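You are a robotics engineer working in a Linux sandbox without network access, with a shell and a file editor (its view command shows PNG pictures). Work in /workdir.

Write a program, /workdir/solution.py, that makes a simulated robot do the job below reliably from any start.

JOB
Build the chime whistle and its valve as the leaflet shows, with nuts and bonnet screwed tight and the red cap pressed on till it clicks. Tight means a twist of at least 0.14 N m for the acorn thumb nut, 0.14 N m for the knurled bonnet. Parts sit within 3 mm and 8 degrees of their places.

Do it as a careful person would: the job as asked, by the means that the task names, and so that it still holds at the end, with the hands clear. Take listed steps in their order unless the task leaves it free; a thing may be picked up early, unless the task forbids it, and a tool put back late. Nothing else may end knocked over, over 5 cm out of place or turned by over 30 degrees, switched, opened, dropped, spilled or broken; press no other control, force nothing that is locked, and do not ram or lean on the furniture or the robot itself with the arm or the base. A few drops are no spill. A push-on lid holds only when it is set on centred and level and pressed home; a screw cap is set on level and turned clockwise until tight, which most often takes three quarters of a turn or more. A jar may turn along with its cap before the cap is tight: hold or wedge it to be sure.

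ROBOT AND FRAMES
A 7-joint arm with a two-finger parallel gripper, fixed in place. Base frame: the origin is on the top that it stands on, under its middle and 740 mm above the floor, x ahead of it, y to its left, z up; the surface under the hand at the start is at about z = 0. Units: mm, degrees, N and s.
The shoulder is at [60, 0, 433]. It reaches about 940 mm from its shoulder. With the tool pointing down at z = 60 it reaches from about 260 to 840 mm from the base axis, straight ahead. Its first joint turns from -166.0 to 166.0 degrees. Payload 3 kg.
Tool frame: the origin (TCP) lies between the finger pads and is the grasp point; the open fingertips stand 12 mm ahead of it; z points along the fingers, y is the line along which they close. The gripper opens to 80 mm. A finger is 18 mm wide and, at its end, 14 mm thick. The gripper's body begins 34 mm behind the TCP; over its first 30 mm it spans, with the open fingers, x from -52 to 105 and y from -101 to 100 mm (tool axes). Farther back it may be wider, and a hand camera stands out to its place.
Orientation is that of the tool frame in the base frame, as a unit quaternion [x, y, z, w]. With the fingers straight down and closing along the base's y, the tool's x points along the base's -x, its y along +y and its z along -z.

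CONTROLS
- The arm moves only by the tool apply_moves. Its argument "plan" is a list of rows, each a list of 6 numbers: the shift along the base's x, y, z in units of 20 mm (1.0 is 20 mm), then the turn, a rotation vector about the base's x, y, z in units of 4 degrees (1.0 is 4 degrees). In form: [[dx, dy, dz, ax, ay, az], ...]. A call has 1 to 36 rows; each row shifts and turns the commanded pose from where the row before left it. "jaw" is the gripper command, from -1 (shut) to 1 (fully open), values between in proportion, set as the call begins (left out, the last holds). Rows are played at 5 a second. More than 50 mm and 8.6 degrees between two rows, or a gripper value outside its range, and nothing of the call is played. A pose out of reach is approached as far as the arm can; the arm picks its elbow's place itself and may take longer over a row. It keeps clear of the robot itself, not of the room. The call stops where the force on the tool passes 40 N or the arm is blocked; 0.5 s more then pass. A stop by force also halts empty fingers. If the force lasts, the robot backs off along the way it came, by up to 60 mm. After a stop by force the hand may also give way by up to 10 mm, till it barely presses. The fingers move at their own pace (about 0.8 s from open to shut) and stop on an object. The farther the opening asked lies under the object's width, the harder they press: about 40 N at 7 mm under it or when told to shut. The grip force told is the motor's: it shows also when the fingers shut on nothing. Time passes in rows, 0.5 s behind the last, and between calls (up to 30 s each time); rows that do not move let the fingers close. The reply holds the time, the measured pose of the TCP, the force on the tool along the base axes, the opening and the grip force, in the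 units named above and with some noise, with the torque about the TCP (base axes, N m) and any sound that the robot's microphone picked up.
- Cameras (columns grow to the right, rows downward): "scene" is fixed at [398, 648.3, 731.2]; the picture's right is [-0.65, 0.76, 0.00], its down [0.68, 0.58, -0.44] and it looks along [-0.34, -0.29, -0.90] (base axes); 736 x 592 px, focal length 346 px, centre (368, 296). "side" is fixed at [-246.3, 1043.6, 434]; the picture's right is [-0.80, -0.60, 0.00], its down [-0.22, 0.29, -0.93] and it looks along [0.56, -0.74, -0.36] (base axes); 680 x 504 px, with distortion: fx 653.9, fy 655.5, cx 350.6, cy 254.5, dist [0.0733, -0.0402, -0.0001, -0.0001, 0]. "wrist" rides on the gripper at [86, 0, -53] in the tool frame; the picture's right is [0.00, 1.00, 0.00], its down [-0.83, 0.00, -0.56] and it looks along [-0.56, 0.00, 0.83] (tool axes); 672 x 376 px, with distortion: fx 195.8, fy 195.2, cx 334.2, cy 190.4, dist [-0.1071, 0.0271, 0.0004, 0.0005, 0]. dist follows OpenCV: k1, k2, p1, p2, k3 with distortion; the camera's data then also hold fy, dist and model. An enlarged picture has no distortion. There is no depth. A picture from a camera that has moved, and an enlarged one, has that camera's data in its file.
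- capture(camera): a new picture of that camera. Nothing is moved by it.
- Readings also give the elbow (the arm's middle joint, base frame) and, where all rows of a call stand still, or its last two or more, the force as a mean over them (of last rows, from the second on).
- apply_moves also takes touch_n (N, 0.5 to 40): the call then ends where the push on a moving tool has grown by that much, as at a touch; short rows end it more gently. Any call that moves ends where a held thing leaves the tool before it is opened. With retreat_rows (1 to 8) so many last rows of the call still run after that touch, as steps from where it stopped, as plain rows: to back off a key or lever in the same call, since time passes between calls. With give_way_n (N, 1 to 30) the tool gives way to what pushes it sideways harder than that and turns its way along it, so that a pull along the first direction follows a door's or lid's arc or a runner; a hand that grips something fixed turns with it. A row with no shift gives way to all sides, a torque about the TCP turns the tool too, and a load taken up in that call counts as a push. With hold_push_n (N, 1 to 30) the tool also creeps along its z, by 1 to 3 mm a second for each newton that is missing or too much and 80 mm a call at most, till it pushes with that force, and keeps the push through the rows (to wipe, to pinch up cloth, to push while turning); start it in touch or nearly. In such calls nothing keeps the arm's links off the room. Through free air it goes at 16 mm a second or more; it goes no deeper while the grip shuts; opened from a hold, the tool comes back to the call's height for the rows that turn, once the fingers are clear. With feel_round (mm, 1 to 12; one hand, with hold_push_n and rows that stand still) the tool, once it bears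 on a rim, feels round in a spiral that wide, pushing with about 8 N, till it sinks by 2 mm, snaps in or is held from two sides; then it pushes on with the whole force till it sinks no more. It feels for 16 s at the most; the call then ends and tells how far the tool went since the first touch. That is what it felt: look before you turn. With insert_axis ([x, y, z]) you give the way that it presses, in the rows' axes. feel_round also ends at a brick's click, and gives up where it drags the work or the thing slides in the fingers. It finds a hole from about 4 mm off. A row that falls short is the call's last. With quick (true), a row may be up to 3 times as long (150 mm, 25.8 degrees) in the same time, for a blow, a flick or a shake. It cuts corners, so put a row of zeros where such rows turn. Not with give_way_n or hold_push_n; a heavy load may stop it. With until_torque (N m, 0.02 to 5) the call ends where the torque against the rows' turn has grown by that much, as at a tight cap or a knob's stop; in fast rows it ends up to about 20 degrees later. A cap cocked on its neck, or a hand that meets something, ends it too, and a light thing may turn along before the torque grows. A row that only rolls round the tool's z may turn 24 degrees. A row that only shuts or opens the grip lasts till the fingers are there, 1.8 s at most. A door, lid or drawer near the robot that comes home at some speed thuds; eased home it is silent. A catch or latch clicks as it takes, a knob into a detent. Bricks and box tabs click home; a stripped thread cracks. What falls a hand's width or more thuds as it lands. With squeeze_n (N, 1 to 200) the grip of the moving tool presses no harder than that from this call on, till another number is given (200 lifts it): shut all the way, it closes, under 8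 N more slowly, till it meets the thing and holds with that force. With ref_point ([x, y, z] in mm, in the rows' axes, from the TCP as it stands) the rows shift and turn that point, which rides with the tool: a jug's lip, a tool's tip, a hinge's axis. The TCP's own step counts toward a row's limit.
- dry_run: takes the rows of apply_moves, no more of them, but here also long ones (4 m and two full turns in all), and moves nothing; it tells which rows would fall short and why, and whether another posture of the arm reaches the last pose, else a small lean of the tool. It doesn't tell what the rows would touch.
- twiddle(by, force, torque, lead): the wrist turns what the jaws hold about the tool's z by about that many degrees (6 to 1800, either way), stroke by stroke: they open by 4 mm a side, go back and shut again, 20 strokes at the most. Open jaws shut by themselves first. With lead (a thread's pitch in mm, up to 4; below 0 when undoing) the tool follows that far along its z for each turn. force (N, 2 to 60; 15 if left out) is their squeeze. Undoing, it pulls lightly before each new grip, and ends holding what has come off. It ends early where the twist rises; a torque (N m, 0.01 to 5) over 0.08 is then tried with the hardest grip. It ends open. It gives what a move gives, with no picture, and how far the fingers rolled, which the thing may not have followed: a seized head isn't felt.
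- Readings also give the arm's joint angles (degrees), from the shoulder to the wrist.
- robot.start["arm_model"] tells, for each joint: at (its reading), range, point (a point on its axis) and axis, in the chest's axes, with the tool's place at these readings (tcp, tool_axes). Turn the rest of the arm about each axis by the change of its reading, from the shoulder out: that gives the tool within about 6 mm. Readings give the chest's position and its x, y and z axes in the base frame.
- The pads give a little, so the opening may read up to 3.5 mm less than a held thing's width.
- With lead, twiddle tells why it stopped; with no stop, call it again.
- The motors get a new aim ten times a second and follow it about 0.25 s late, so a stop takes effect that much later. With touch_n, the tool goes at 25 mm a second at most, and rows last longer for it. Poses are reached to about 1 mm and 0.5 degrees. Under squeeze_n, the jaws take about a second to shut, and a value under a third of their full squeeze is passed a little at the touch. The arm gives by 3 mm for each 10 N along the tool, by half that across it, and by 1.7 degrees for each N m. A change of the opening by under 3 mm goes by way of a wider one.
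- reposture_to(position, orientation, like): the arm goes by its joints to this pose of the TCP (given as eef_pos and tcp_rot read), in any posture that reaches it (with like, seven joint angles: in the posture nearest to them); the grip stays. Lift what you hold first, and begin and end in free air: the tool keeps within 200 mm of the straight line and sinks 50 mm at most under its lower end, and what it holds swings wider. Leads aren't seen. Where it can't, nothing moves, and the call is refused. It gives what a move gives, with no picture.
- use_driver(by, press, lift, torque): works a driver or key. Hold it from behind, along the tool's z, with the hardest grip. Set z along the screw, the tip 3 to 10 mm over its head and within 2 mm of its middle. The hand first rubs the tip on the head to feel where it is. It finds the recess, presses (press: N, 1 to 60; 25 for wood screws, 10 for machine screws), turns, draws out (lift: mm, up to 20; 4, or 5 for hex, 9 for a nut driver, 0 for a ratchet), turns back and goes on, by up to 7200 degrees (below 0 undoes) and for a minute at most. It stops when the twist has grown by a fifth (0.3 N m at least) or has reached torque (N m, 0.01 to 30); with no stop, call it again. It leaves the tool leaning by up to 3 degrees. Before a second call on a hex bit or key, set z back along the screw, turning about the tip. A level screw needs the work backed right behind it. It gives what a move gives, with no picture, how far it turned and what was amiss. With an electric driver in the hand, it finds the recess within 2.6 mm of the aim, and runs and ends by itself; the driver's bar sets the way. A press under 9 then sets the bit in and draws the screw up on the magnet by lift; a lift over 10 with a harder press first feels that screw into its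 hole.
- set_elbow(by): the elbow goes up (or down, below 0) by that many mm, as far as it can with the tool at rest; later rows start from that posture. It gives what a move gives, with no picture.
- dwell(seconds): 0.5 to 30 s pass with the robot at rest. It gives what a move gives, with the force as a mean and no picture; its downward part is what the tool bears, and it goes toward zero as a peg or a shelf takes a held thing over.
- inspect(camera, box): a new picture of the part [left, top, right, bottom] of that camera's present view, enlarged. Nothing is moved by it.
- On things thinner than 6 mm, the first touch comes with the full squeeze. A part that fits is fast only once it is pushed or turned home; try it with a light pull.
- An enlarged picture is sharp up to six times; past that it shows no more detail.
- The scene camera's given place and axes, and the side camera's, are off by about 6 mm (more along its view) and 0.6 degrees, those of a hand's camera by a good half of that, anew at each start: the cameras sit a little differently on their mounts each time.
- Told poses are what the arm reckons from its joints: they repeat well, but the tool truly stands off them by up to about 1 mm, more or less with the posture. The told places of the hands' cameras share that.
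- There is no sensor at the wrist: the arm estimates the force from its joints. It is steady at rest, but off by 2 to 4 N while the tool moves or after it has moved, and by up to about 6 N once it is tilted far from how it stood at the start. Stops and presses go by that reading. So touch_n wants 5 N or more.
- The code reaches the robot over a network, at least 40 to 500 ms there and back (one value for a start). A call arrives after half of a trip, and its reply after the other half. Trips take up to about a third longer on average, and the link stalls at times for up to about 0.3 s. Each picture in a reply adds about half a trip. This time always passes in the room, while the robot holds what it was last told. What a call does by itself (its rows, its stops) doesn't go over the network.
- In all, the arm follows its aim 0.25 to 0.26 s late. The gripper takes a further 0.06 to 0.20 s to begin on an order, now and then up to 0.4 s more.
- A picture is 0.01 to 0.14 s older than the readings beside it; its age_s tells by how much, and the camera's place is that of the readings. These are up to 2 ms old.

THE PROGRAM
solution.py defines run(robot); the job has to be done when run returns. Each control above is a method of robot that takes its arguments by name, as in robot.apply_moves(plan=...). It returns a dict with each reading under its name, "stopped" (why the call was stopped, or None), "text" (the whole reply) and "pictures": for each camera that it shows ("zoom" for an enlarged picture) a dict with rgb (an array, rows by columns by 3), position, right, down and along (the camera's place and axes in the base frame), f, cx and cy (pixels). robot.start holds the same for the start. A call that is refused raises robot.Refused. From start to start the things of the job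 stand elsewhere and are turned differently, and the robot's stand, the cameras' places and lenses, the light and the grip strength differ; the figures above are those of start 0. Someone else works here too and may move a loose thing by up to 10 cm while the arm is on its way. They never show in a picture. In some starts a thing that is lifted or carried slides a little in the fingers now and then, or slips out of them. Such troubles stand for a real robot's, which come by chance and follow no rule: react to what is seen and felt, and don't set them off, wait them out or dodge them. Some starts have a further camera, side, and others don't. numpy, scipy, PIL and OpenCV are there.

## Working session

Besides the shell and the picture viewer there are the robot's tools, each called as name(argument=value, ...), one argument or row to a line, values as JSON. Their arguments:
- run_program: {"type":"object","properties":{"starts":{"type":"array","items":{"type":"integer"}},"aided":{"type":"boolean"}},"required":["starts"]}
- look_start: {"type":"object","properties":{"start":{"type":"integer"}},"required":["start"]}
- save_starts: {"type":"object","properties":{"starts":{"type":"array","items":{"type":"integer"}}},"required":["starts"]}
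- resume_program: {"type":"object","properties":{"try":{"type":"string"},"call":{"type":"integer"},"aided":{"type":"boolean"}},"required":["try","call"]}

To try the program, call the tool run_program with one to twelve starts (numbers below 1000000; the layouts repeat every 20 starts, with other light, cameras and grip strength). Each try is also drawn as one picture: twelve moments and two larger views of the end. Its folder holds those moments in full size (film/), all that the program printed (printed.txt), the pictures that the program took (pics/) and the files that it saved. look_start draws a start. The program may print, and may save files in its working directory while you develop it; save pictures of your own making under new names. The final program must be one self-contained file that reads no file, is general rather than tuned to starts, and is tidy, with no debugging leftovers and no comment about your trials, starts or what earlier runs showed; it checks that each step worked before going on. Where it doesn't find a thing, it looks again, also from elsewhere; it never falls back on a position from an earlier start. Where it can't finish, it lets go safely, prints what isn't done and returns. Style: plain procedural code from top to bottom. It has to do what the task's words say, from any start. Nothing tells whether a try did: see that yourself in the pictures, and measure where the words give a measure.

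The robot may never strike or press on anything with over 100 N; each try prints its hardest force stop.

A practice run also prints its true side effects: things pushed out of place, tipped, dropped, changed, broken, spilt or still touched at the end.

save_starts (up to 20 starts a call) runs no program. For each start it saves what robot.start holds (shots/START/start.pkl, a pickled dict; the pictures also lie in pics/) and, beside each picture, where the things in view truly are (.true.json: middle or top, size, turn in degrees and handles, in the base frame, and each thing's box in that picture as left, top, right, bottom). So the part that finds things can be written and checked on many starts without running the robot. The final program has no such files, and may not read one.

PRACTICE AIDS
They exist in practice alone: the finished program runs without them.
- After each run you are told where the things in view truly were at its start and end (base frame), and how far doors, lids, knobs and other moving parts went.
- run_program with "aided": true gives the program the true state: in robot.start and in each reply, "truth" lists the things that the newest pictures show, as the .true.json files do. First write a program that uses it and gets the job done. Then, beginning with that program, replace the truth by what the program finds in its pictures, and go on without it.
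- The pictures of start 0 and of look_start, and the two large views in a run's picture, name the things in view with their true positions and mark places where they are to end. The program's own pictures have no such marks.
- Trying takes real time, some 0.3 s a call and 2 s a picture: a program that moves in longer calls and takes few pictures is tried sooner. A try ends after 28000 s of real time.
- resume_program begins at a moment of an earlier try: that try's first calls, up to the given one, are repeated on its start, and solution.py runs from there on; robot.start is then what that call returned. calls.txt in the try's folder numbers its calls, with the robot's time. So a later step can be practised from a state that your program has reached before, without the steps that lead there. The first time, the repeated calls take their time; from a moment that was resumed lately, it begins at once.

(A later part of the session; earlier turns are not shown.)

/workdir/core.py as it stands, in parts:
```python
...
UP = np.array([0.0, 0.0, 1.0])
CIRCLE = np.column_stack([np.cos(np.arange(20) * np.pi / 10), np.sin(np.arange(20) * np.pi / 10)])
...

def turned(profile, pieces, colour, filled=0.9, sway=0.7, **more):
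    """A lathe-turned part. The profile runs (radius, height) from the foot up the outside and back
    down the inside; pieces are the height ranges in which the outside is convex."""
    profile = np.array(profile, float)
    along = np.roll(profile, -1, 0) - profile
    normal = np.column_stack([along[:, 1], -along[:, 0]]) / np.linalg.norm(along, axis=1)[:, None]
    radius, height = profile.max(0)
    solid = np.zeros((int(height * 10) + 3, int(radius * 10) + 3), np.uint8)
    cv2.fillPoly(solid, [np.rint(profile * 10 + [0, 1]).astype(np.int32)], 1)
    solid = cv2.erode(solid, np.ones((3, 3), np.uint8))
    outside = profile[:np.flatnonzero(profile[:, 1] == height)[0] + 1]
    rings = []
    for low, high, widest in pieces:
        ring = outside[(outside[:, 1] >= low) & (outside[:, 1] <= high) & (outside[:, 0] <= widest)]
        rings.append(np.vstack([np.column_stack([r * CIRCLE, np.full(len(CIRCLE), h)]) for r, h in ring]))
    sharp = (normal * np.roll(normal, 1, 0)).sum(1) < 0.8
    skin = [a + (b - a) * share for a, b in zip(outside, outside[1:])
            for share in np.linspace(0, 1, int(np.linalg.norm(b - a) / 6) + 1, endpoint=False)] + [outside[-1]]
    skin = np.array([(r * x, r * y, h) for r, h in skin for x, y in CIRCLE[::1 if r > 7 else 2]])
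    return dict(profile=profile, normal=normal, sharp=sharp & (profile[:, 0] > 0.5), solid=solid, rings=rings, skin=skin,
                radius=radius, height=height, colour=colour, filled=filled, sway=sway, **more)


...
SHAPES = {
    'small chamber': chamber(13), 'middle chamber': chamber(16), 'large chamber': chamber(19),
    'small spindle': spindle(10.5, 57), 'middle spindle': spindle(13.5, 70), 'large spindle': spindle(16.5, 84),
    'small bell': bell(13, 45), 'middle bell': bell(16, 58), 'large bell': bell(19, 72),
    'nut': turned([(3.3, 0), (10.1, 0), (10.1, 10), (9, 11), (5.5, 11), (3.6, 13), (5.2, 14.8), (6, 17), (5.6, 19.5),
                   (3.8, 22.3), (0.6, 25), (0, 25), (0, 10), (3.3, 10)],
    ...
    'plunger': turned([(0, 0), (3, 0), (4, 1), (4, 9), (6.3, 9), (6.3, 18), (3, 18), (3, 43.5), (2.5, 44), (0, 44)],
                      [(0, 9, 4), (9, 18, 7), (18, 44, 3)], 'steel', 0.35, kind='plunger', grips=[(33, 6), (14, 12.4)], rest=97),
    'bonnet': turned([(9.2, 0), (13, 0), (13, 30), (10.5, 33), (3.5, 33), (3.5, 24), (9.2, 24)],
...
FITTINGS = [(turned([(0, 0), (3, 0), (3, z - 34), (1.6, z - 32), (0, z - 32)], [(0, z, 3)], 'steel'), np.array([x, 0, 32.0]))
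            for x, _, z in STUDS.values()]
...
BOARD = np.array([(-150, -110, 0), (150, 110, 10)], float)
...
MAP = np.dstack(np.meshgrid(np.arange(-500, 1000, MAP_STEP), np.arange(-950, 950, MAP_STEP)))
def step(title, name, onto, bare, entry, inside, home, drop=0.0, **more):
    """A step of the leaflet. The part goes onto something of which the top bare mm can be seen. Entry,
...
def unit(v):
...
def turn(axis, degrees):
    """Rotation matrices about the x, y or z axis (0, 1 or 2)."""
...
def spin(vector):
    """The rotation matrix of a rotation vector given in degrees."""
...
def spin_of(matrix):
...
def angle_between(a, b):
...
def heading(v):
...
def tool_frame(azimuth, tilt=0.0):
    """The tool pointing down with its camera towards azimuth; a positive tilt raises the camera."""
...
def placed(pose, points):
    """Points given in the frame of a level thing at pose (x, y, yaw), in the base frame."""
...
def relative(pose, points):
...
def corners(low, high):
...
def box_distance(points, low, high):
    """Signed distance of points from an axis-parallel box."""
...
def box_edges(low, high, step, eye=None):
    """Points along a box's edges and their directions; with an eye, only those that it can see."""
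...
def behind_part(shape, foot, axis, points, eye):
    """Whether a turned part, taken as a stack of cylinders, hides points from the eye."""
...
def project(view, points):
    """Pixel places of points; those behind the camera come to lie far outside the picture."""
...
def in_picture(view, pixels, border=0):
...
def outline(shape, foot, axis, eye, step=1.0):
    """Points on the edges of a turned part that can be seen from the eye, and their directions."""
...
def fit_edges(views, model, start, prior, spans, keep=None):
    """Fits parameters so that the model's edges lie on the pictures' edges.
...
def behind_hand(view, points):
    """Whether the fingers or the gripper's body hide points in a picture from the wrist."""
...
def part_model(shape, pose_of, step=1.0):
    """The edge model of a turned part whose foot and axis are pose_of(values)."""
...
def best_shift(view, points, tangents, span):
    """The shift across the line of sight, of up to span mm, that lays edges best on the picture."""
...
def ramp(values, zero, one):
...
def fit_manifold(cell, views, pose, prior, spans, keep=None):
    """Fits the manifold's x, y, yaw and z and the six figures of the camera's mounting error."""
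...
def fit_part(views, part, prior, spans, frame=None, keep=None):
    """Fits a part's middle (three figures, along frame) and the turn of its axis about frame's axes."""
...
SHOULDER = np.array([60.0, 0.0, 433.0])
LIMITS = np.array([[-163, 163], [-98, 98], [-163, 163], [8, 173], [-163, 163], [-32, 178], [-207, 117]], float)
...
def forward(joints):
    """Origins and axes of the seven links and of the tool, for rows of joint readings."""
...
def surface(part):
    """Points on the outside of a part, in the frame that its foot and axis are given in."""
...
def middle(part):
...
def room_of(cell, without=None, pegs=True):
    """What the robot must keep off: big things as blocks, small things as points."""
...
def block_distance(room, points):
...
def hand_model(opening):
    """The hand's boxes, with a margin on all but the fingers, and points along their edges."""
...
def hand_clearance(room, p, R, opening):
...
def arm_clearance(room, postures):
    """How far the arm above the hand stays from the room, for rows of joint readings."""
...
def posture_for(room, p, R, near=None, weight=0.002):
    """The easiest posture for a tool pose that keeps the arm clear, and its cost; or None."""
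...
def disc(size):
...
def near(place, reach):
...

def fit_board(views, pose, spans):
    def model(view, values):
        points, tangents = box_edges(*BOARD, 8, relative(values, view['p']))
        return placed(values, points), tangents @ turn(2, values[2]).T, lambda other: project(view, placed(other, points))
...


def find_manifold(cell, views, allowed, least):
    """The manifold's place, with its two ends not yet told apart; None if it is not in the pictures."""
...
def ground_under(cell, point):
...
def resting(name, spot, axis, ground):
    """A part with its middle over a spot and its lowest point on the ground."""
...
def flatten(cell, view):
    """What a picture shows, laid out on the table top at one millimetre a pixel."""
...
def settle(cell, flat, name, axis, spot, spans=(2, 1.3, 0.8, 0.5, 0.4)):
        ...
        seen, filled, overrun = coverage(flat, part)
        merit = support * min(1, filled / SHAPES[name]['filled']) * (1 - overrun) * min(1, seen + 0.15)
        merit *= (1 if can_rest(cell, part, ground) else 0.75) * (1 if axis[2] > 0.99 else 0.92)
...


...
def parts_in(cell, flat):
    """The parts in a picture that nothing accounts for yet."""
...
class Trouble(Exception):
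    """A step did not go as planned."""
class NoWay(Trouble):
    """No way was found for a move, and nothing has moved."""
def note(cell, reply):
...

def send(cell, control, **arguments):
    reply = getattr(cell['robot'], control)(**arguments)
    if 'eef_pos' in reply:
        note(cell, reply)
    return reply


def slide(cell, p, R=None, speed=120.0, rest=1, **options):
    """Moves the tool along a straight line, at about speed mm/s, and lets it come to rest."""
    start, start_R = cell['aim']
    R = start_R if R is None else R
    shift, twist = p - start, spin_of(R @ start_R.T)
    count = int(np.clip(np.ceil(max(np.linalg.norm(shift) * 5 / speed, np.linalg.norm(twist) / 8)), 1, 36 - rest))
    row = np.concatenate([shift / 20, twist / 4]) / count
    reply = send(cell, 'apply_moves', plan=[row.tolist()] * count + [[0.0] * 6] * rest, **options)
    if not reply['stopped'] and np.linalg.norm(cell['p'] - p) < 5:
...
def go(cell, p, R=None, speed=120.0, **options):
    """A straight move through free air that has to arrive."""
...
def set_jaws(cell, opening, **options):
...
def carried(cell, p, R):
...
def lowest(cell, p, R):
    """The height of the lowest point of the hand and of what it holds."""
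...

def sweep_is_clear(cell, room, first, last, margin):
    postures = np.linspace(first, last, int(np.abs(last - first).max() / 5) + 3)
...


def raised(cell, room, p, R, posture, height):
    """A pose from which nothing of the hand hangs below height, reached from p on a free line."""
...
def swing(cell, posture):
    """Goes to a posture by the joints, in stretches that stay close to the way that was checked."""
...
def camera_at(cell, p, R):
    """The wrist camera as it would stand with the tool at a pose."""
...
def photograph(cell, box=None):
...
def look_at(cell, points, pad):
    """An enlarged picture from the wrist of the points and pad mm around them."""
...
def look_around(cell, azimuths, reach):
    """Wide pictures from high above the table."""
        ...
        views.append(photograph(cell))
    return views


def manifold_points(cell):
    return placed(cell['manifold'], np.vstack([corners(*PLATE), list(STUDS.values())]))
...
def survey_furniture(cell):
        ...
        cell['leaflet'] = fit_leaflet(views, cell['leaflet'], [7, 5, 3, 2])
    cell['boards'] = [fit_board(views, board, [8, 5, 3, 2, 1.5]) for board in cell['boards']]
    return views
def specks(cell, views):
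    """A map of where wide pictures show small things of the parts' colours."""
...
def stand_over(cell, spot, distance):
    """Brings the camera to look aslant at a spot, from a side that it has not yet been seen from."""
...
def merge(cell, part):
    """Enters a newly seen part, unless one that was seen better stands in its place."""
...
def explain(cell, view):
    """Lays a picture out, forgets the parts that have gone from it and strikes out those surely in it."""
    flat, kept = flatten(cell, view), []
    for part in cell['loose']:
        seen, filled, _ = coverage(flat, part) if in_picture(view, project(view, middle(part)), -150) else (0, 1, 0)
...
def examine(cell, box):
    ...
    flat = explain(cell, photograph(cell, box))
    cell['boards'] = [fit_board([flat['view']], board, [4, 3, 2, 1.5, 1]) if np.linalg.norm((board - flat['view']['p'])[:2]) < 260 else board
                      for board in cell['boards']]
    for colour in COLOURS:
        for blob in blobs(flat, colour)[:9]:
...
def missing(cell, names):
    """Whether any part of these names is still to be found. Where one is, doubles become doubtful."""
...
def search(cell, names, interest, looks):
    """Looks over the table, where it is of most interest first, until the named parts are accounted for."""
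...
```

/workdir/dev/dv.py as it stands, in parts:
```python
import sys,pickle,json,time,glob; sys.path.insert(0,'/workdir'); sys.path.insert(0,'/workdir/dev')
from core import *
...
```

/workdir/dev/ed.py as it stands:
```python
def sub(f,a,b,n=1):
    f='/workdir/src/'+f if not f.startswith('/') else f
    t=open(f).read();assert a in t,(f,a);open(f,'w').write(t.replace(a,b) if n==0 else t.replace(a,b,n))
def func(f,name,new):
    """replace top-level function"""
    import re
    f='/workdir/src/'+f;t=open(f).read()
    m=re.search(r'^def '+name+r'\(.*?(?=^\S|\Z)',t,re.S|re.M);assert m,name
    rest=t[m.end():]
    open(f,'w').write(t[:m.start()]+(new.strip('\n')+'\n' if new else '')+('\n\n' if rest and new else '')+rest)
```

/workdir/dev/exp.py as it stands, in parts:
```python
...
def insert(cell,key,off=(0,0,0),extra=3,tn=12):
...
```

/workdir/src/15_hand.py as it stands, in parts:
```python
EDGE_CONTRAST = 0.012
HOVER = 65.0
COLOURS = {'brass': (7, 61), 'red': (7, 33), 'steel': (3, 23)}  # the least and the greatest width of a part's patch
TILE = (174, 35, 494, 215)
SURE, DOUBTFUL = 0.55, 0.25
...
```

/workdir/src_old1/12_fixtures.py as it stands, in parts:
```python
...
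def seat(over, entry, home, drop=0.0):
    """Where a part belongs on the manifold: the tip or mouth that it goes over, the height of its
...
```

View /workdir/pics/c2.png

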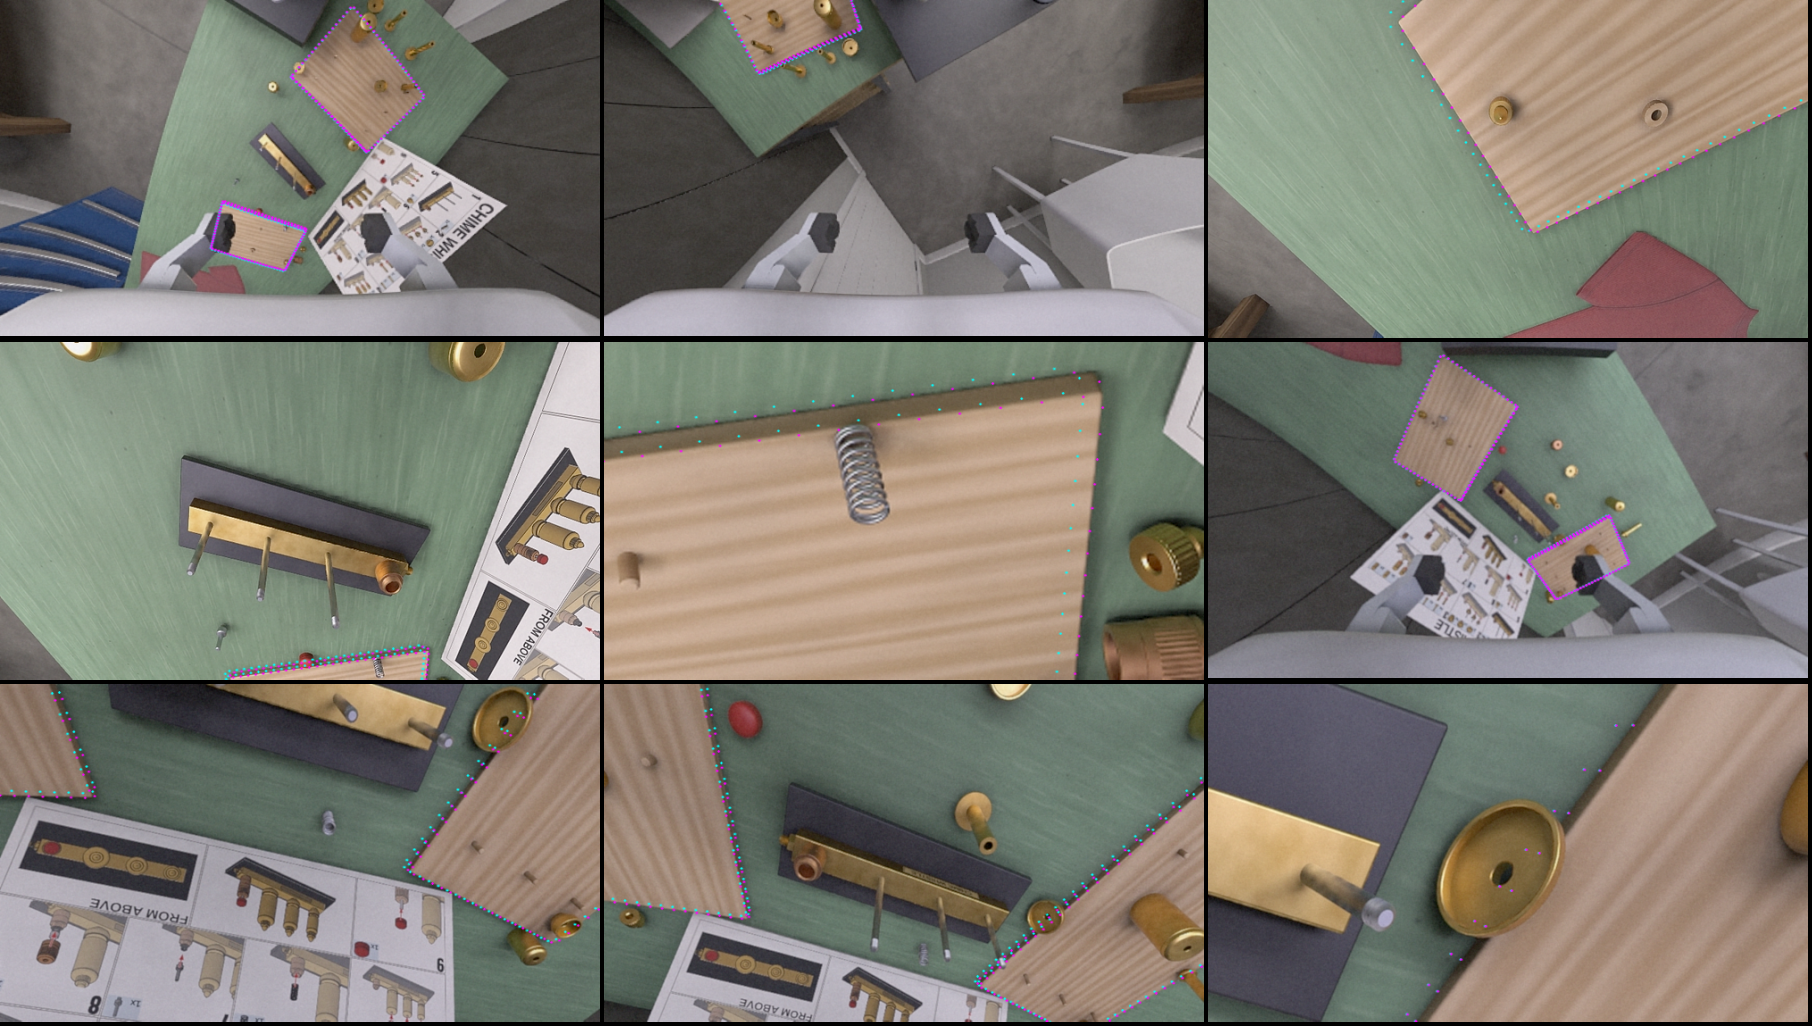

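```bash
cd /workdir && python3 - <<'E'
import sys;sys.path.insert(0,'dev')
from ed import *
func('45_furniture.py','fit_board','''
def fit_board(views, pose, prior, spans):
    """Fits a board to its upper edges and, in enlarged pictures, to its lower ones too."""
    def model(view, values):
        points, tangents = box_edges(*BOARD, 5, relative(values, view['p']))
        use = points[:, 2] > (-1 if view['dist'] is None else 9)
        return placed(values, points[use]), tangents[use] @ turn(2, values[2]).T, lambda other: project(view, placed(other, points[use]))
    values, support, _ = fit_edges(views, model, pose, prior, spans)
    return values if support > 0.5 else pose
''')
sub('55_survey.py',"fit_board(views, board, [8, 5, 3, 2, 1.5])","fit_board(views, board, [8, 8, 3], [8, 5, 3, 2, 1.5])")
sub('55_survey.py',"""    cell['boards'] = [fit_board([flat['view']], board, [4, 3, 2, 1.5, 1]) if np.linalg.norm((board - flat['view']['p'])[:2]) < 260 else board
                      for board in cell['boards']]
""","")
sub('55_survey.py',"    flat, kept = flatten(cell, view), []\n","    cell['boards'] = [fit_board([view], board, [3, 3, 0.3], [3, 2, 1.5, 1]) for board in cell['boards']]\n    flat, kept = flatten(cell, view), []\n")
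sub('10_shapes.py',"filled=0.9, sway=0.7, **more):","filled=0.9, crisp=1.0, sway=0.7, **more):")
sub('10_shapes.py',"filled=filled, sway","filled=filled, crisp=crisp, sway")
sub('10_shapes.py',"'steel', 0.35, kind","'steel', 0.35, 0.72, kind")
sub('47_parts.py',"merit = support * min(","merit = min(support / SHAPES[name]['crisp'], max(support, 0.7)) * min(")
E
cat > src/60_plan.py <<'E'
# ---------------------------------------------------------------- planning grasps

def crowding(clearance):
    return 3 * np.exp(-clearance / 2.5)


def hold_of(name, lean, grip, ahead):
    """A part in the tool frame, gripped at a height up its axis that lies ahead mm in front of the TCP."""
    axis = tool_frame(0, lean)[2]
    return dict(name=name, axis=axis, foot=ahead * UP - grip[0] * axis, width=grip[1], pivot=ahead * UP)


def lean_of(hold):
    return np.degrees(np.arctan2(hold['axis'][0], -hold['axis'][2]))


def fits_hand(hold):
    boxes = hand_model(int(np.ceil(hold['width'])))[0]
    gaps = box_distance(surface(hold)[:, None], boxes[:, 0], boxes[:, 1]).min(0)
    return gaps[:2].min() > -0.4 and gaps[2:].min() > 1.5


def upright_frame(hold, azimuth):
    """The tool's orientation that makes a held part stand upright, the camera towards azimuth."""
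    R = tool_frame(azimuth, lean_of(hold))
    return spin(np.degrees(np.cross(R @ hold['axis'], UP))) @ R


def hidden_by_hand(view, hold, points):
    p, R, _ = view['tool']
    hidden = behind_hand(view, points)
    return hidden if hold is None else hidden | behind_part(SHAPES[hold['name']], p + R @ hold['foot'], R @ hold['axis'], points, view['p'])


def viewpoint(cell, room, hold, R, step, posture):
    """A place near a step's seat from which the wrist camera sees it past the fingers and the held part."""
    tip = placed(cell['manifold'], step['over'])
    around = tip + corners((-7, -7, -min(10, step['bare'])), (7, 7, 0))
    forwards = unit(np.cross(UP, R[:, 1]))
    for up, back in ((22, 0), (22, 18), (38, 0), (25, 40), (50, 20), (30, 65), (60, 45), (25, -30), (50, -40), (80, 0), (90, 50), (90, -50)):
        p = tip + up * UP - back * forwards - R @ hold['foot']
        view = dict(camera_at(cell, p, R), tool=(p, R, hold['width']))
        if in_picture(view, project(view, around), 25).all() and not hidden_by_hand(view, hold, around).any():
            load = p + surface(hold) @ R.T
            ray = tip + np.arange(25, 120, 6)[:, None] * unit(view['p'] - tip)
            clear = min(hand_clearance(room, p, R, 40), cdist(np.vstack([load[::3], ray]), room[1]).min(), block_distance(room, load).min())
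            found = clear > 8 and posture_for(room, p, R, posture, 0.03)
            if found and found[1] < 9:
                return p, found[0]
    return None


def plan_placing(cell, room, hold, step):
    """The best way to bring a held part down on its seat, or None."""
    opening = hold['width'] + 8
    tip = placed(cell['manifold'], step['over'])
    drops = np.arange(0, step['drop'] + 1, 2)
    stud = hold['foot'] + (step['over'][2] - step['home'] - np.add.outer(drops, np.arange(0, 60, 2)))[..., None] * hold['axis']
    palm = hand_model(int(np.ceil(opening)))[0][6:]
    drops = drops[box_distance(stud[:, :, None], palm[:, 0], palm[:, 1]).min((1, 2)) > 3][:6]
    ways = {}
    for k in range(24):
        azimuth = cell['manifold'][2] + 15 * k - 5
        R = upright_frame(hold, azimuth)
        home = tip * [1, 1, 0] + step['home'] * UP - R @ hold['foot']
        for drop in drops:
            if hand_clearance(room, home + drop * UP, R, opening) > (0.5 if drop == drops[-1] else 2.5):
                clearance = min(hand_clearance(room, home + (drop + up) * UP, R, opening) for up in (0, 15, 35, 60))
                found = clearance > 0.5 and posture_for(room, home + drop * UP, R, cell['joints'])
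                if found:
                    cost = found[1] + crowding(clearance) + drop / 40 + tried_before(cell, home, R)
                    ways[k] = dict(cost=cost, azimuth=azimuth, drop=drop, R=R, posture=found[0])
                break
    if 'tight' in step:
        for k, way in ways.items():
            clockwise = next(n for n in range(1, 10) if n == 9 or (k - n) % 24 not in ways)
            way['cost'] += 0.3 * (9 - min(clockwise, (way['posture'][6] - LIMITS[6, 0]) / 15))
    for way in sorted(ways.values(), key=lambda way: way['cost']):
        found = viewpoint(cell, room, hold, way['R'], step, way['posture'])
        if found:
            return dict(way, view=found[0], posture=found[1])
    return None


def tried_before(cell, p, R):
    """A cost for doing again what has not worked."""
    return sum(2.0 for q, S in cell['tried'] if np.linalg.norm(p - q) < 25 and np.trace(R.T @ S) > 2.75)


def grasps(part):
    """The ways to take hold of a part, the handiest first: cost, key, hold and the tool's orientation."""
    shape, tilt = SHAPES[part['name']], angle_between(part['axis'], UP)
    lying = turn(2, heading(part['axis'])) @ turn(1, tilt)
    leans = [0, 10, -12, 20, -20, 32, -32, 45, 60] if tilt < 8 else [154, 157, 161, 168, 180, -136, -145] if tilt > 160 else range(-72, 130, 8)
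    found = []
    for lean in leans:
        frames = lying @ tool_frame(np.arange(0, 360, 15), lean)
        slant, roll = np.degrees(np.arccos(-frames[:, 2, 2].clip(-1, 1))), np.degrees(np.arcsin(np.abs(frames[:, 2, 1]).clip(0, 1)))
        usable = (slant < 66) & (roll < 35)
        for rank, grip in enumerate(shape['grips']):
            for ahead in (0, 3, 6, 8):
                hold = hold_of(part['name'], lean, grip, ahead)
                if usable.any() and fits_hand(hold):
                    cost = abs(lean) / (25 if lean > 0 else 15) + (slant / 35) ** 2 + (roll / 18) ** 2 + 0.4 * rank + (ahead / 7) ** 2
                    cost += 0.15 * abs(lean - 154) * (tilt > 160 and lean > 0)
                    found += [(c, (lean, grip, ahead), hold, R) for c, R in zip(cost[usable], frames[usable])]
    return sorted(found, key=lambda grasp: grasp[0])


def plan_pick(cell, part, step, pegs=True):
    """The best grasp of a loose part, or None. With a step, the grasp also lets it be put on its seat."""
    room = room_of(cell, part, pegs)
    best, placings = None, {}
    for cost, key, hold, R in grasps(part):
        if best and cost + 1 > best['cost']:
            break
        if key in placings and placings[key] is None:
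            continue
        p = part['foot'] - R @ hold['foot']
        way = unit(UP - R[:, 2]) if R[2, 2] > -0.9 else UP
        for spare in (16, 8):
            clearance = hand_clearance(room, p, R, hold['width'] + spare)
            if clearance > 3:
                break
        cost += crowding(clearance) + (16 - spare) / 16 + tried_before(cell, p, R)
        if clearance < 0.6 or (best and cost > best['cost']):
            continue
        low = posture_for(room, p, R, cell['joints'])
        high = low and posture_for(room, p + HOVER * way, R, low[0], 0.03)
        if not high or high[1] > low[1] + 5 or min(hand_clearance(room, p + d * way, R, hold['width'] + spare) for d in (12, 30, HOVER)) < 0.6:
            continue
        ray = np.linspace(middle(part), p + HOVER * way + R @ cell['mount'][0], 16)[2:]
        cost += low[1] + 2 * ramp(min(cdist(ray, room[1]).min(), block_distance(room, ray).min() + 6), 16, 4)
        if best and cost > best['cost']:
            continue
        if key not in placings:
            placings[key] = plan_placing(cell, room, hold, step) if step else dict(cost=0)
        if placings[key] and (best is None or cost + placings[key]['cost'] < best['cost']):
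            best = dict(cost=cost + placings[key]['cost'], hold=hold, key=key, p=p, R=R, way=way, opening=hold['width'] + spare, posture=high[0], room=room)
    return best or (plan_pick(cell, part, step, False) if pegs and ground_under(cell, middle(part)) > 0 else None)


def plan_setting_down(cell, tilt):
    """Where and how to put the held part down on free ground, its axis at tilt from upright; or None."""
    hold, room = cell['held'], room_of(cell)
    spots = MAP[::5, ::5][cv2.erode(cell['table'], disc(49))[::5, ::5] > 0]
    spots = np.array([np.append(spot, ground_under(cell, np.append(spot, 0))) for spot in spots[np.abs(np.linalg.norm(spots - SHOULDER[:2], axis=1) - 470) < 170]])
    free = np.minimum(cdist(spots[:, :2], room[1][::3, :2]).min(1), block_distance(room, spots + 70 * UP) + 60 * (block_distance(room, spots + 70 * UP) > 58))
    for board in cell['boards']:
        free = np.minimum(free, 2 * np.abs(box_distance(relative(board, spots)[:, :2], *BOARD[:, :2])))
    tool_tilt = min(((lean_of(hold) + side * tilt + 180) % 360 - 180 for side in (1, -1)), key=lambda angle: abs(angle - 12))
    ways = []
    for spot in spots[np.argsort(np.linalg.norm(spots - cell['p'], axis=1) / 8 - np.minimum(free, 110))[:12]]:
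        for azimuth in range(0, 360, 30):
            R = tool_frame(azimuth, tool_tilt)
            p = resting(hold['name'], spot, R @ hold['axis'], spot[2])['foot'] - R @ hold['foot']
            fall = next((up for up in range(0, 30, 2) if hand_clearance(room, p + up * UP, R, hold['width'] + 10) > 0.6), None)
            found = fall is not None and posture_for(room, p + fall * UP, R, cell['joints'])
            high = found and posture_for(room, p + (fall + HOVER) * UP, R, found[0], 0.03)
            if high:
                ways.append(dict(cost=found[1] + fall / 2 + tried_before(cell, p, R), p=p + fall * UP, R=R, posture=high[0], spot=spot))
        if len(ways) > 5:
            break
    return min(ways, key=lambda way: way['cost'], default=None)


def swung(p, R, centre, angle):
    """A tool pose turned clockwise about the vertical line through a centre."""
    return centre + turn(2, -angle) @ (p - centre), turn(2, -angle) @ R


def turning_room(room, p, R, centre, opening, posture, way):
    """How far the hand can turn about a vertical line, clockwise (way 1) or back (-1), and its posture then."""
    for angle in range(5, 330, 5):
        q, S = swung(p, R, centre, way * angle)
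        rolled = posture - np.eye(7)[6] * 5 * way
        found = (rolled, 0) if R[2, 2] < -0.9995 else posture_for(room, q, S, rolled, 0.1)
        if (not found or np.abs(found[0] - rolled).max() > 12 or not LIMITS[6, 0] + 8 < found[0][6] < LIMITS[6, 1] - 8
                or hand_clearance(room, q, S, opening) < 2):
            break
        posture = found[0]
    return angle - 5, posture


def plan_strokes(cell, step):
    """The hand's pose at the start of the longest screwing stroke that there is room for, or None."""
    room, opening, best = room_of(cell), SHAPES[step['name']]['grips'][0][1] + 7, None
    for tilt in (0, -8, -13, -18, 15, 30):
        for height in step['grip']:
            centre = placed(cell['manifold'], step['over'] * [1, 1, 0] + (step['tight'] + height) * UP)
            for azimuth in (heading(centre - SHOULDER) + 180, cell['manifold'][2], cell['manifold'][2] + 180):
                R = tool_frame(azimuth, tilt)
                p = centre + 6 * np.tan(np.radians(tilt)) * turn(2, azimuth)[:, 0] * -1
                found = hand_clearance(room, p, R, opening) > 2 and posture_for(room, p, R, cell['joints'])
                if found:
                    ahead, (back, posture) = turning_room(room, p, R, centre, opening, found[0], 1)[0], turning_room(room, p, R, centre, opening, found[0], -1)
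                    worth = (ahead + back) * (1 - abs(tilt) / 80) * (1 - (height - step['grip'][0]) / 50)
                    if best is None or worth > best['worth']:
                        best = dict(worth=worth, span=ahead + back, pose=swung(p, R, centre, -back), centre=centre, posture=posture, opening=opening)
                    if best['span'] > 240:
                        return best
        if best and best['span'] > 90:
            break
    return best
E
sed -i 's/p = centre + 6 \* np.tan(np.radians(tilt)) \* turn(2, azimuth)\[:, 0\] \* -1/p = centre - 6 * UP - 6 * R[:, 2]/' src/60_plan.py
cat > src/65_take.py <<'E'
# ---------------------------------------------------------------- taking a part

def rise(cell, height=120):
    """Lifts the hand straight up, slowly at first, until nothing of it hangs below height."""
    up = max(height - lowest(cell, cell['p'], cell['R']), 25)
    slide(cell, cell['p'] + 20 * UP, cell['R'], speed=50, rest=0)
    slide(cell, cell['p'] + (up - 20) * UP, rest=2)


def look_for(cell, name, spot, reach):
    """Searches for a part that is not where it was: first round a spot, then all over the table."""
    away = np.linalg.norm(MAP - spot[:2], axis=2)
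    search(cell, [name], np.exp(-(away / reach) ** 2) + 0.15 * np.exp(-away / (2 * reach)), 4)
    if missing(cell, [name]) and not any(part['name'] == name and part['merit'] > SURE - 0.15 for part in cell['loose']):
        rise(cell, 250)
        search(cell, [name], specks(cell, look_around(cell, (-70, 0, 70), 350)) + 0.1 * np.exp(-away / (2 * reach)), 9)


def confirm(cell, part):
    """Looks closely at a loose part. Gives it as it is seen now, or None if it is not there."""
    cell['loose'] = [other for other in cell['loose'] if other is not part]
    found = [new for new in parts_in(cell, explain(cell, look_at(cell, surface(part), 20))) if new['seen'] > 0.6]
    for new in found:
        merge(cell, new)
    same = [new for new in cell['loose'] if any(new is other for other in found) and new['name'] == part['name'] and new['merit'] > SURE - 0.15]
    return min(same, key=lambda new: np.linalg.norm(middle(new) - middle(part)), default=None)


def approach(cell, part, step):
    """Brings the hand over a part and checks that it is as expected. Gives the part and its grasp."""
    for _ in range(4):
        plan = plan_pick(cell, part, step)
        if plan is None:
            return part, None
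        try:
            travel(cell, plan['p'] + HOVER * plan['way'], plan['R'], plan['posture'], opening=plan['opening'])
        except NoWay:
            cell['tried'].append((plan['p'], plan['R']))
            continue
        seen = confirm(cell, part)
        if seen is None:
            cell['tried'].append((plan['p'], plan['R']))
            cell['lost'] = middle(part)
            raise Trouble(f"the {part['name']} is not where it was")
        R = spin(np.degrees(np.cross(part['axis'], seen['axis']))) @ plan['R']
        p = seen['foot'] - R @ plan['hold']['foot']
        alike = angle_between(part['axis'], seen['axis']) < 9 and np.linalg.norm(p - plan['p']) < 9
        if alike and hand_clearance(room_of(cell, seen, False), p, R, plan['opening']) > 0:
            return seen, dict(plan, p=p, R=R)
        part = seen
    raise Trouble(f"the {part['name']} could not be approached")


def fit_held(view, hold, spans):
    """Fits the held part to a picture, in the tool frame."""
    p, R, _ = view['tool']
    part, support = fit_part([view], dict(hold, foot=p + R @ hold['foot'], axis=R @ hold['axis']), [2, 0.4, 2, 0.2, 2, 0.2], spans, R)
    return dict(hold, foot=(part['foot'] - p) @ R, axis=part['axis'] @ R, support=support)


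def take(cell, part, plan):
    """Grips a part, notes how it looks in the fingers, and lifts it."""
    cell['tried'].append((plan['p'], plan['R']))
    go(cell, plan['p'] + 16 * plan['way'], plan['R'], rest=0)
    slide(cell, plan['p'], speed=25, rest=2, touch_n=10)
    short = np.linalg.norm(cell['p'] - plan['p'])
    if short < 2.5:
        set_jaws(cell, 0)
    cell['loose'] = [other for other in cell['loose'] if other is not part]
    if short >= 2.5 or not -3.5 < cell['opening'] - plan['hold']['width'] < 1.5:
        set_jaws(cell, plan['opening'])
        slide(cell, cell['p'] + 50 * plan['way'])
        cell['lost'] = middle(part)
        raise Trouble(f"the {part['name']} was not gripped")
    hold = dict(plan['hold'], foot=(part['foot'] - cell['p']) @ cell['R'], axis=part['axis'] @ cell['R'], gap=cell['opening'])
    view = look_at(cell, surface(part), 9)
    hold['look'] = fit_held(view, hold, FINE_SPANS)
    # The camera tells a sideways offset well, and one across its line of sight only for a leaning part.
    offset = middle(hold['look']) - middle(hold)
    across = unit(np.cross([0, 1, 0], middle(hold) - cell['mount'][0]))
    if hold['look']['support'] > 0.4:
        hold['foot'] = hold['foot'] + offset * [0, 1, 0] + across * np.dot(across, offset) * (abs(np.dot(across, hold['axis'])) < 0.5)
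    cell['held'] = hold
    go(cell, plan['p'] + HOVER * plan['way'], rest=0)


def check_hold(cell):
    """Looks whether the held part has slid in the fingers, and allows for it. Tells by how many mm."""
    hold = cell['held']
    before, view = hold['look'], look_at(cell, carried(cell, cell['p'], cell['R']), 9)
    now = fit_held(view, before, FINE_SPANS)
    if now['support'] < 0.8 * before['support']:
        p, R, _ = view['tool']
        for pitch in (0, -12, 12, -28, 28):
            guess = dict(before, foot=hold['pivot'] + turn(1, pitch) @ (before['foot'] - hold['pivot']), axis=turn(1, pitch) @ before['axis'])
            shift = best_shift(view, *outline(SHAPES[hold['name']], p + R @ guess['foot'], R @ guess['axis'], view['p']), 8) @ R
            for way in (hold['axis'], np.cross([0, 1, 0], hold['axis'])):
                across = unit(np.cross([0, 1, 0], middle(hold) - cell['mount'][0]))
                slid = way * np.dot(shift, across) / np.copysign(max(abs(np.dot(way, across)), 0.4), np.dot(way, across))
                other = fit_held(view, dict(guess, foot=guess['foot'] + slid), (2.5, 2) + FINE_SPANS)
                now = other if other['support'] > now['support'] + 0.05 else now
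    if now['support'] < 0.55 * before['support']:
        hold['unsure'] = True
        raise Trouble(f"the {hold['name']} has shifted in the fingers")
    slid = np.abs(surface(now) - surface(before)).max()
    if slid > 0.8:
        hold.update(foot=hold['foot'] + now['foot'] - before['foot'], axis=unit(hold['axis'] + now['axis'] - before['axis']), look=now)
    return slid


def let_go(cell, spare=8):
    hold, cell['held'] = cell['held'], None
    set_jaws(cell, max(hold['width'], cell['opening']) + spare)


def set_down(cell, tilt):
    """Puts the held part down on free ground and finds out how it has come to rest."""
    name, plan = cell['held']['name'], plan_setting_down(cell, tilt)
    if plan is None:
        raise NoWay(f'no room to put the {name} down')
    cell['tried'].append((plan['p'], plan['R']))
    travel(cell, plan['p'] + HOVER * UP, plan['R'], plan['posture'], rest=0)
    go(cell, plan['p'] + 15 * UP, plan['R'], rest=0)
    slide(cell, plan['p'], speed=25, touch_n=8)
    let_go(cell, 10)
    rise(cell)
    cell['lost'] = plan['spot']


def fetch(cell, step):
    """Takes a step's part so that it can be put on; if it lies too badly for that, lays it down better."""
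    name = step['name']
    candidates = [part for part in cell['loose'] if part['name'] == name]
    if not candidates:
        cell['lost'] = placed(cell['manifold'], np.zeros(3))
        raise Trouble(f'the {name} is not in sight')
    part = max(candidates, key=lambda part: min(part['merit'], SURE + 0.1) + 0.1 * part['axis'][2] - np.linalg.norm(part['foot'] - cell['p']) / 1e4)
    part, plan = approach(cell, part, step)
    if plan is not None:
        return take(cell, part, plan)
    neighbours = sorted((other for other in cell['loose'] if other is not part), key=lambda other: np.linalg.norm(middle(other) - middle(part)))
    for thing in [part] + neighbours[:2]:
        thing, plan = approach(cell, thing, None)
        if plan is not None:
            take(cell, thing, plan)
            tilt = angle_between(thing['axis'], UP)
            set_down(cell, 90 if tilt > 160 else tilt)
            return look_for(cell, thing['name'], cell['lost'], 90)
    raise Trouble(f'the {name} cannot be taken')
E
cat > src/70_fit.py <<'E'
# ---------------------------------------------------------------- putting a part on

def refit_manifold(cell, view, pose, spans):
    keep = lambda view, points: ~hidden_by_hand(view, cell['held'], points)
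    values, support, _ = fit_manifold(cell, [view], pose, [4, 4, 2, 0.01] + [0.001] * 6, spans, keep)
    return values[:3], support


def track_manifold(cell):
    """Measures the manifold's place anew, and searches for it if it has gone. Tells by how many mm it has moved."""
    before = manifold_points(cell)
    pose, support = refit_manifold(cell, look_at(cell, before, 15), cell['manifold'], [3, 2, 1.5, 1, 0.7, 0.5, 0.4])
    for _ in range(4):
        if support > 0.5:
            cell['manifold'] = pose
            return np.linalg.norm(manifold_points(cell) - before, axis=1).max()
        rise(cell, 200)
        if stand_over(cell, placed(cell['manifold'], 60 * UP), 400):
            found = find_manifold(cell, [photograph(cell)], near(cell['manifold'], 160), 0.4)
            view = look_at(cell, before, 110)
            starts = [cell['manifold']] + ([] if found is None else [found, found + [0, 0, 180]])
            pose, support = max((refit_manifold(cell, view, start, [10, 8, 6, 4, 3, 2, 1.5, 1, 0.7]) for start in starts), key=lambda fit: fit[1])
            before = before + 1000 * UP * (support > 0.5)
    raise Trouble('the manifold was not found again')


def find_tip(cell, shape, foot, low, high):
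    """Where the axis of something upright on the manifold is, going by its edges between two heights."""
    foot = placed(cell['manifold'], foot)
    view = look_at(cell, foot * [1, 1, 0] + np.array([low * UP, high * UP]), shape['radius'] + 8)
    keep = lambda view, points: (points[:, 2] > low) & (points[:, 2] < high + 1) & ~hidden_by_hand(view, cell['held'], points)
    model = part_model(shape, lambda values: (foot + np.append(values, 0), UP), 0.5)
    fits = [fit_edges([view], model, np.zeros(2), [1.5, 1.5], FINE_SPANS, keep)]
    if shape['colour'] == 'steel' and 'kind' in shape:
        fits += [fit_edges([view], model, 2 * way, [1.5, 1.5], FINE_SPANS[1:], keep) for way in CIRCLE[::3]]
    values, support, _ = max(fits, key=lambda fit: fit[1] - 0.01 * np.linalg.norm(fit[0]))
    return (foot + np.append(values, 0)) * [1, 1, 0], support


def bring(cell, step):
    """Carries the held part to its seat and measures both. Gives the plan, with the seat's place."""
    for _ in range(4):
        room = room_of(cell)
        plan = plan_placing(cell, room, cell['held'], step)
        high = plan and raised(cell, room, plan['view'], plan['R'], plan['posture'], 170)
        if not high:
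            cell['held']['unsure'] = True
            raise Trouble(f"the {step['name']} cannot be put on as it is held")
        plan['home'] = placed(cell['manifold'], step['over']) * [1, 1, 0] + step['home'] * UP - plan['R'] @ cell['held']['foot']
        try:
            travel(cell, high[0], plan['R'], high[1])
        except NoWay:
            cell['tried'].append((plan['home'], plan['R']))
            continue
        if track_manifold(cell) > 5:
            continue
        go(cell, plan['view'], plan['R'], rest=2)
        if check_hold(cell) > 4:
            continue
        plan['tip'], support = find_tip(cell, *step['onto'], step['over'][2] - step['bare'], step['over'][2])
        cell['tried'].append((plan['home'], plan['R']))
        if support > 0.3:
            return plan
    raise Trouble(f"the seat of the {step['name']} could not be measured")


def lower_onto(cell, step, plan):
    """Lowers the held part onto its seat; where it lands on the rim, lifts it and feels for the hole."""
    hold = cell['held']
    R = upright_frame(hold, plan['azimuth'])
    first, last = plan['tip'] - R @ hold['foot'], placed(cell['manifold'], step['over']) * [1, 1, 0] - R @ hold['foot']
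    last = last if step['name'] in ('plunger', 'bonnet') else first
    goal = step['home'] + plan['drop'] - (3 if step['drop'] == 0 and step['name'] != 'plunger' else 0)
    go(cell, first + max(step['over'][2] + 12, (cell['p'] - first)[2]) * UP, R, rest=0)
    offset, around = np.zeros(3), [size * np.append(way, 0) for size, ways in ((1.4, CIRCLE[:18:3]), (2.8, CIRCLE[::2])) for way in ways]
    for attempt in range(14):
        go(cell, first + offset + (step['entry'] + 4) * UP, R, speed=90, rest=2)
        before = cell['p'] - cell['aim'][0]
        reply = slide(cell, first + offset + max(goal, step['entry'] - 7) * UP, speed=25, rest=0, touch_n=12) if last is not first else None
        if not (reply and reply['stopped']):
            slide(cell, last + offset + goal * UP, speed=25, touch_n=12)
        if (cell['p'] - first)[2] < step['inside']:
            return
        pushed = (cell['p'] - first - offset - before) * [1, 1, 0]
        offset = offset + 0.9 * unit(pushed) if np.linalg.norm(pushed) > 0.3 and attempt % 3 < 2 else around.pop(0)
    raise Trouble(f"the {step['name']} does not go on")


def seated(cell, step, height):
    """Looks whether a step's part sits on its seat, with its foot at about that height."""
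    part = dict(name=step['name'], axis=UP, foot=placed(cell['manifold'], step['over'] * [1, 1, 0] + height * UP))
    others = [(SHAPES[other['name']], placed(cell['manifold'], other['foot'])) for other in cell['built'] if other['step'] != step['title']]
    others = [(shape, foot) for shape, foot in others + [(FITTINGS[3][0], placed(cell['manifold'], FITTINGS[3][1]))]
              if np.linalg.norm((foot - part['foot'])[:2]) > 5 or foot[2] + shape['height'] < height + SHAPES[part['name']]['height'] - 3]

    def keep(view, points):
        return ~np.any([behind_part(shape, foot, UP, points, view['p']) for shape, foot in others], 0)
    for attempt in range(3):
        if attempt == 0 or stand_over(cell, middle(part), 190):
            view = look_at(cell, surface(part), 12)
            fits = [fit_part([view], dict(part, foot=part['foot'] + up * UP), [0.8, 0.8, 1.5, 1, 1, 0.01], FINE_SPANS, keep=keep) for up in (0, 2.5, -2.5)]
            found, support = max(fits, key=lambda fit: fit[1])
            if support > 0.5 * SHAPES[part['name']]['crisp'] and abs(found['foot'][2] - height) < 4:
                return True
    return False


def enter_built(cell, step, height):
    cell['built'] = [part for part in cell['built'] if part['step'] != step['title']]
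    cell['built'].append(dict(step=step['title'], name=step['name'], axis=UP, foot=step['over'] * [1, 1, 0] + height * UP))


def put_on(cell, step):
    """Puts the held part on its seat, lets go and sees that it has stayed there."""
    plan = bring(cell, step)
    lower_onto(cell, step, plan)
    if 'tight' in step:
        start_thread(cell, step)
    spot = cell['p']
    let_go(cell)
    rise(cell, max(step['over'][2], step['home'] + SHAPES[step['name']]['height']) + 20)
    if not seated(cell, step, step['home']):
        cell['lost'] = spot
        raise Trouble(f"the {step['name']} is not on its seat")
    enter_built(cell, step, step['home'])
E
cat > src/80_screw.py <<'E'
# ---------------------------------------------------------------- screwing and pressing

def sweep(cell, centre, angle, sink=0.0, rate=24, **options):
    """Turns the hand clockwise about the vertical line through a centre. Tells how far it went."""
    p, R = cell['aim']
    count = int(np.ceil(abs(angle) / min(rate, 24 if R[2, 2] < -0.9995 and np.linalg.norm((p - centre)[:2]) < 0.01 else 8)))
    places = [swung(p, R, centre, angle * share)[0] - sink * share * UP for share in np.linspace(0, 1, count + 1)]
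    twist = R[:, 2] if R[2, 2] < -0.9995 else -UP
    rows = [np.append(shift / 20, twist * angle / count / 4).tolist() for shift in np.diff(places, axis=0)]
    reply = send(cell, 'apply_moves', plan=[[0.0] * 6] * ('jaw' in options) + rows, **options)
    turned = -spin_of(cell['R'] @ swung(p, R, centre, angle / 2)[1].T)[2] + angle / 2
    q, S = swung(p, R, centre, turned if reply['stopped'] else angle)
    cell['aim'] = q - sink * UP * (not reply['stopped']), S
    return turned, reply['stopped']


def start_thread(cell, step):
    """Gives the held part its first turn on the thread, pressing lightly."""
    p, R = cell['p'] - 1.2 * UP, upright_frame(cell['held'], heading(np.cross(UP, cell['R'][:, 1])))
    centre = p + R @ cell['held']['foot']
    slide(cell, p, R, rest=0)
    angle = turning_room(room_of(cell), p, R, centre, cell['held']['width'] + 8, cell['joints'], 1)[0]
    if angle > 0:
        sweep(cell, centre, min(angle, 200 if R[2, 2] < -0.95 else 90), rate=8 if R[2, 2] < -0.95 else 4)


def tighten(cell, step):
    """Screws a started nut or bonnet down, stroke by stroke, until it is tight."""
    width = SHAPES[step['name']]['grips'][0][1]
    built = cell['built'].pop()
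    try:
        plan = plan_strokes(cell, step)
    finally:
        cell['built'].append(built)
    if plan is None or plan['span'] < 20:
        raise Trouble(f"there is no room to turn the {step['name']}")
    (p, R), centre, span = plan['pose'], plan['centre'], plan['span']
    travel(cell, p + 50 * UP, R, posture_for(room_of(cell), p + 50 * UP, R, plan['posture'], 0.1)[0], opening=plan['opening'] + 6)
    if track_manifold(cell) > 3:
        raise Trouble('the manifold has moved')
    shift = placed(cell['manifold'], step['over']) * [1, 1, 0] - centre * [1, 1, 0]
    p, centre = p + shift, centre + shift
    go(cell, p + 28 * UP, R, rest=0, jaw=plan['opening'] / 40 - 1)
    go(cell, p, speed=25, touch_n=10)
    total, stiff = 0.0, 0
    while stiff < 3 and total < 11 * 360:
        turned, stopped = sweep(cell, centre, min(span, 60 if stiff else span), span / 360 * (not stiff), 8 if stiff else 24,
                                jaw=-1, squeeze_n=SQUEEZE[step['name']], until_torque=0.33 if stiff == 2 else 0.2)
        if not -3.5 < cell['opening'] - width < 2.5:
            raise Trouble(f"the {step['name']} is not between the fingers")
        total += turned
        stiff = stiff + 1 if stiff == 2 or stopped and (stiff == 0 or turned < 45) else 0
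        sweep(cell, centre, -turned if stopped else -min(span, round(turned / 5) * 5), cell['aim'][0][2] - p[2], jaw=plan['opening'] / 40 - 1, squeeze_n=200)
        cell['aim'] = p, R
    rise(cell, 180)
    if not seated(cell, step, step['tight']):
        raise Trouble(f"the {step['name']} is not down on its seat")
    enter_built(cell, step, step['tight'])
E
python3 - <<'E'
import sys;sys.path.insert(0,'/workdir/dev')
from ed import *
sub('15_hand.py',"HOVER = 65.0","HOVER = 65.0\nFINE_SPANS = (1.5, 1, 0.7, 0.5, 0.3, 0.25)\nSQUEEZE = {'nut': 28, 'bonnet': 24}")
func('50_motion.py','send','''
def send(cell, control, **arguments):
    """Calls a control, takes its readings in, and notices when a held part has gone."""
    reply = getattr(cell['robot'], control)(**arguments)
    if 'eef_pos' in reply:
        note(cell, reply)
        hold = cell['held']
        if hold is not None and cell['opening'] < 1.5:
            cell['held'], cell['lost'] = None, cell['p']
            raise Trouble(f"the {hold['name']} slipped out of the fingers")
        if hold is not None and not hold.get('unsure') and abs(cell['opening'] - hold['gap']) > 2.5:
            hold['unsure'] = True
            raise Trouble(f"the {hold['name']} has shifted in the fingers")
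    return reply
''')
func('50_motion.py','travel','''
def travel(cell, p, R, posture, rest=2, opening=None):
    """Goes up, across above everything, and down to a pose in free air, setting the fingers at the last."""
    room = room_of(cell)
    jaws = {} if opening is None else dict(jaw=opening / 40 - 1)
    if np.trace(R.T @ cell['R']) > 2.9 and np.linalg.norm(p - cell['p']) < 120 and np.abs(posture - cell['joints']).max() < 40:
        if all(pose_is_clear(cell, room, q, R, 8) for q in np.linspace(cell['p'], p, 6)[1:]):
            return go(cell, p, R, speed=160, rest=2, **jaws)
    for direct in (True, False):
        for height in (110, 180, 250, 330):
            start, end = raised(cell, room, cell['p'], cell['R'], cell['joints'], height), raised(cell, room, p, R, posture, height)
            if start is None or end is None:
                continue
            between = (start[1] + end[1]) / 2
            stops = [end[1]] if direct else [np.array([between[0], -15, 0, 135, 0, 60, between[6]]), end[1]]
            if all(sweep_is_clear(cell, room, a, b) for a, b in zip([start[1]] + stops, stops)):
                if np.linalg.norm(start[0] - cell['p']) > 5:
                    slide(cell, start[0], speed=160, rest=0)
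                for stop in stops:
                    swing(cell, stop)
                if rest or np.linalg.norm(end[0] - p) > 5:
                    go(cell, p, R, speed=160, rest=rest, **jaws)
                return
    raise NoWay('no free way there')
''')
func('50_motion.py','sweep_is_clear','''
def pose_is_clear(cell, room, p, R, margin):
    load = carried(cell, p, R)[::5]
    if len(load) and min(block_distance(room, load).min(), cdist(load, room[1][::3]).min(initial=99)) < margin:
        return False
    return hand_clearance(room, p, R, cell['opening']) > margin


def sweep_is_clear(cell, room, first, last):
    postures = np.linspace(first, last, int(np.abs(last - first).max() / 5) + 3)
    origins, frames = forward(postures)
    return arm_clearance(room, postures).min() > 0 and all(
        lowest(cell, p, R) > 100 and pose_is_clear(cell, room, p, R, 14) for p, R in zip(origins[:, -1], frames[:, -1]))
''')
sub('55_survey.py',"    return views\n\n\ndef manifold_points","    return views\n\n\ndef manifold_points")
E
sh build.sh; python3 -c "import core"; grep -n "width'\]" core.py | head -30
```

```text
1303:    boxes = hand_model(int(np.ceil(hold['width'])))[0]
1327:        view = dict(camera_at(cell, p, R), tool=(p, R, hold['width']))
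1340:    opening = hold['width'] + 8
1407:            clearance = hand_clearance(room, p, R, hold['width'] + spare)
1415:        if not high or high[1] > low[1] + 5 or min(hand_clearance(room, p + d * way, R, hold['width'] + spare) for d in (12, 30, HOVER)) < 0.6:
1424:            best = dict(cost=cost + placings[key]['cost'], hold=hold, key=key, p=p, R=R, way=way, opening=hold['width'] + spare, posture=high[0], room=room)
1442:            fall = next((up for up in range(0, 30, 2) if hand_clearance(room, p + up * UP, R, hold['width'] + 10) > 0.6), None)
1561:    if short >= 2.5 or not -3.5 < cell['opening'] - plan['hold']['width'] < 1.5:
1604:    set_jaws(cell, max(hold['width'], cell['opening']) + spare)
1791:    angle = turning_room(room_of(cell), p, R, centre, cell['held']['width'] + 8, cell['joints'], 1)[0]
```

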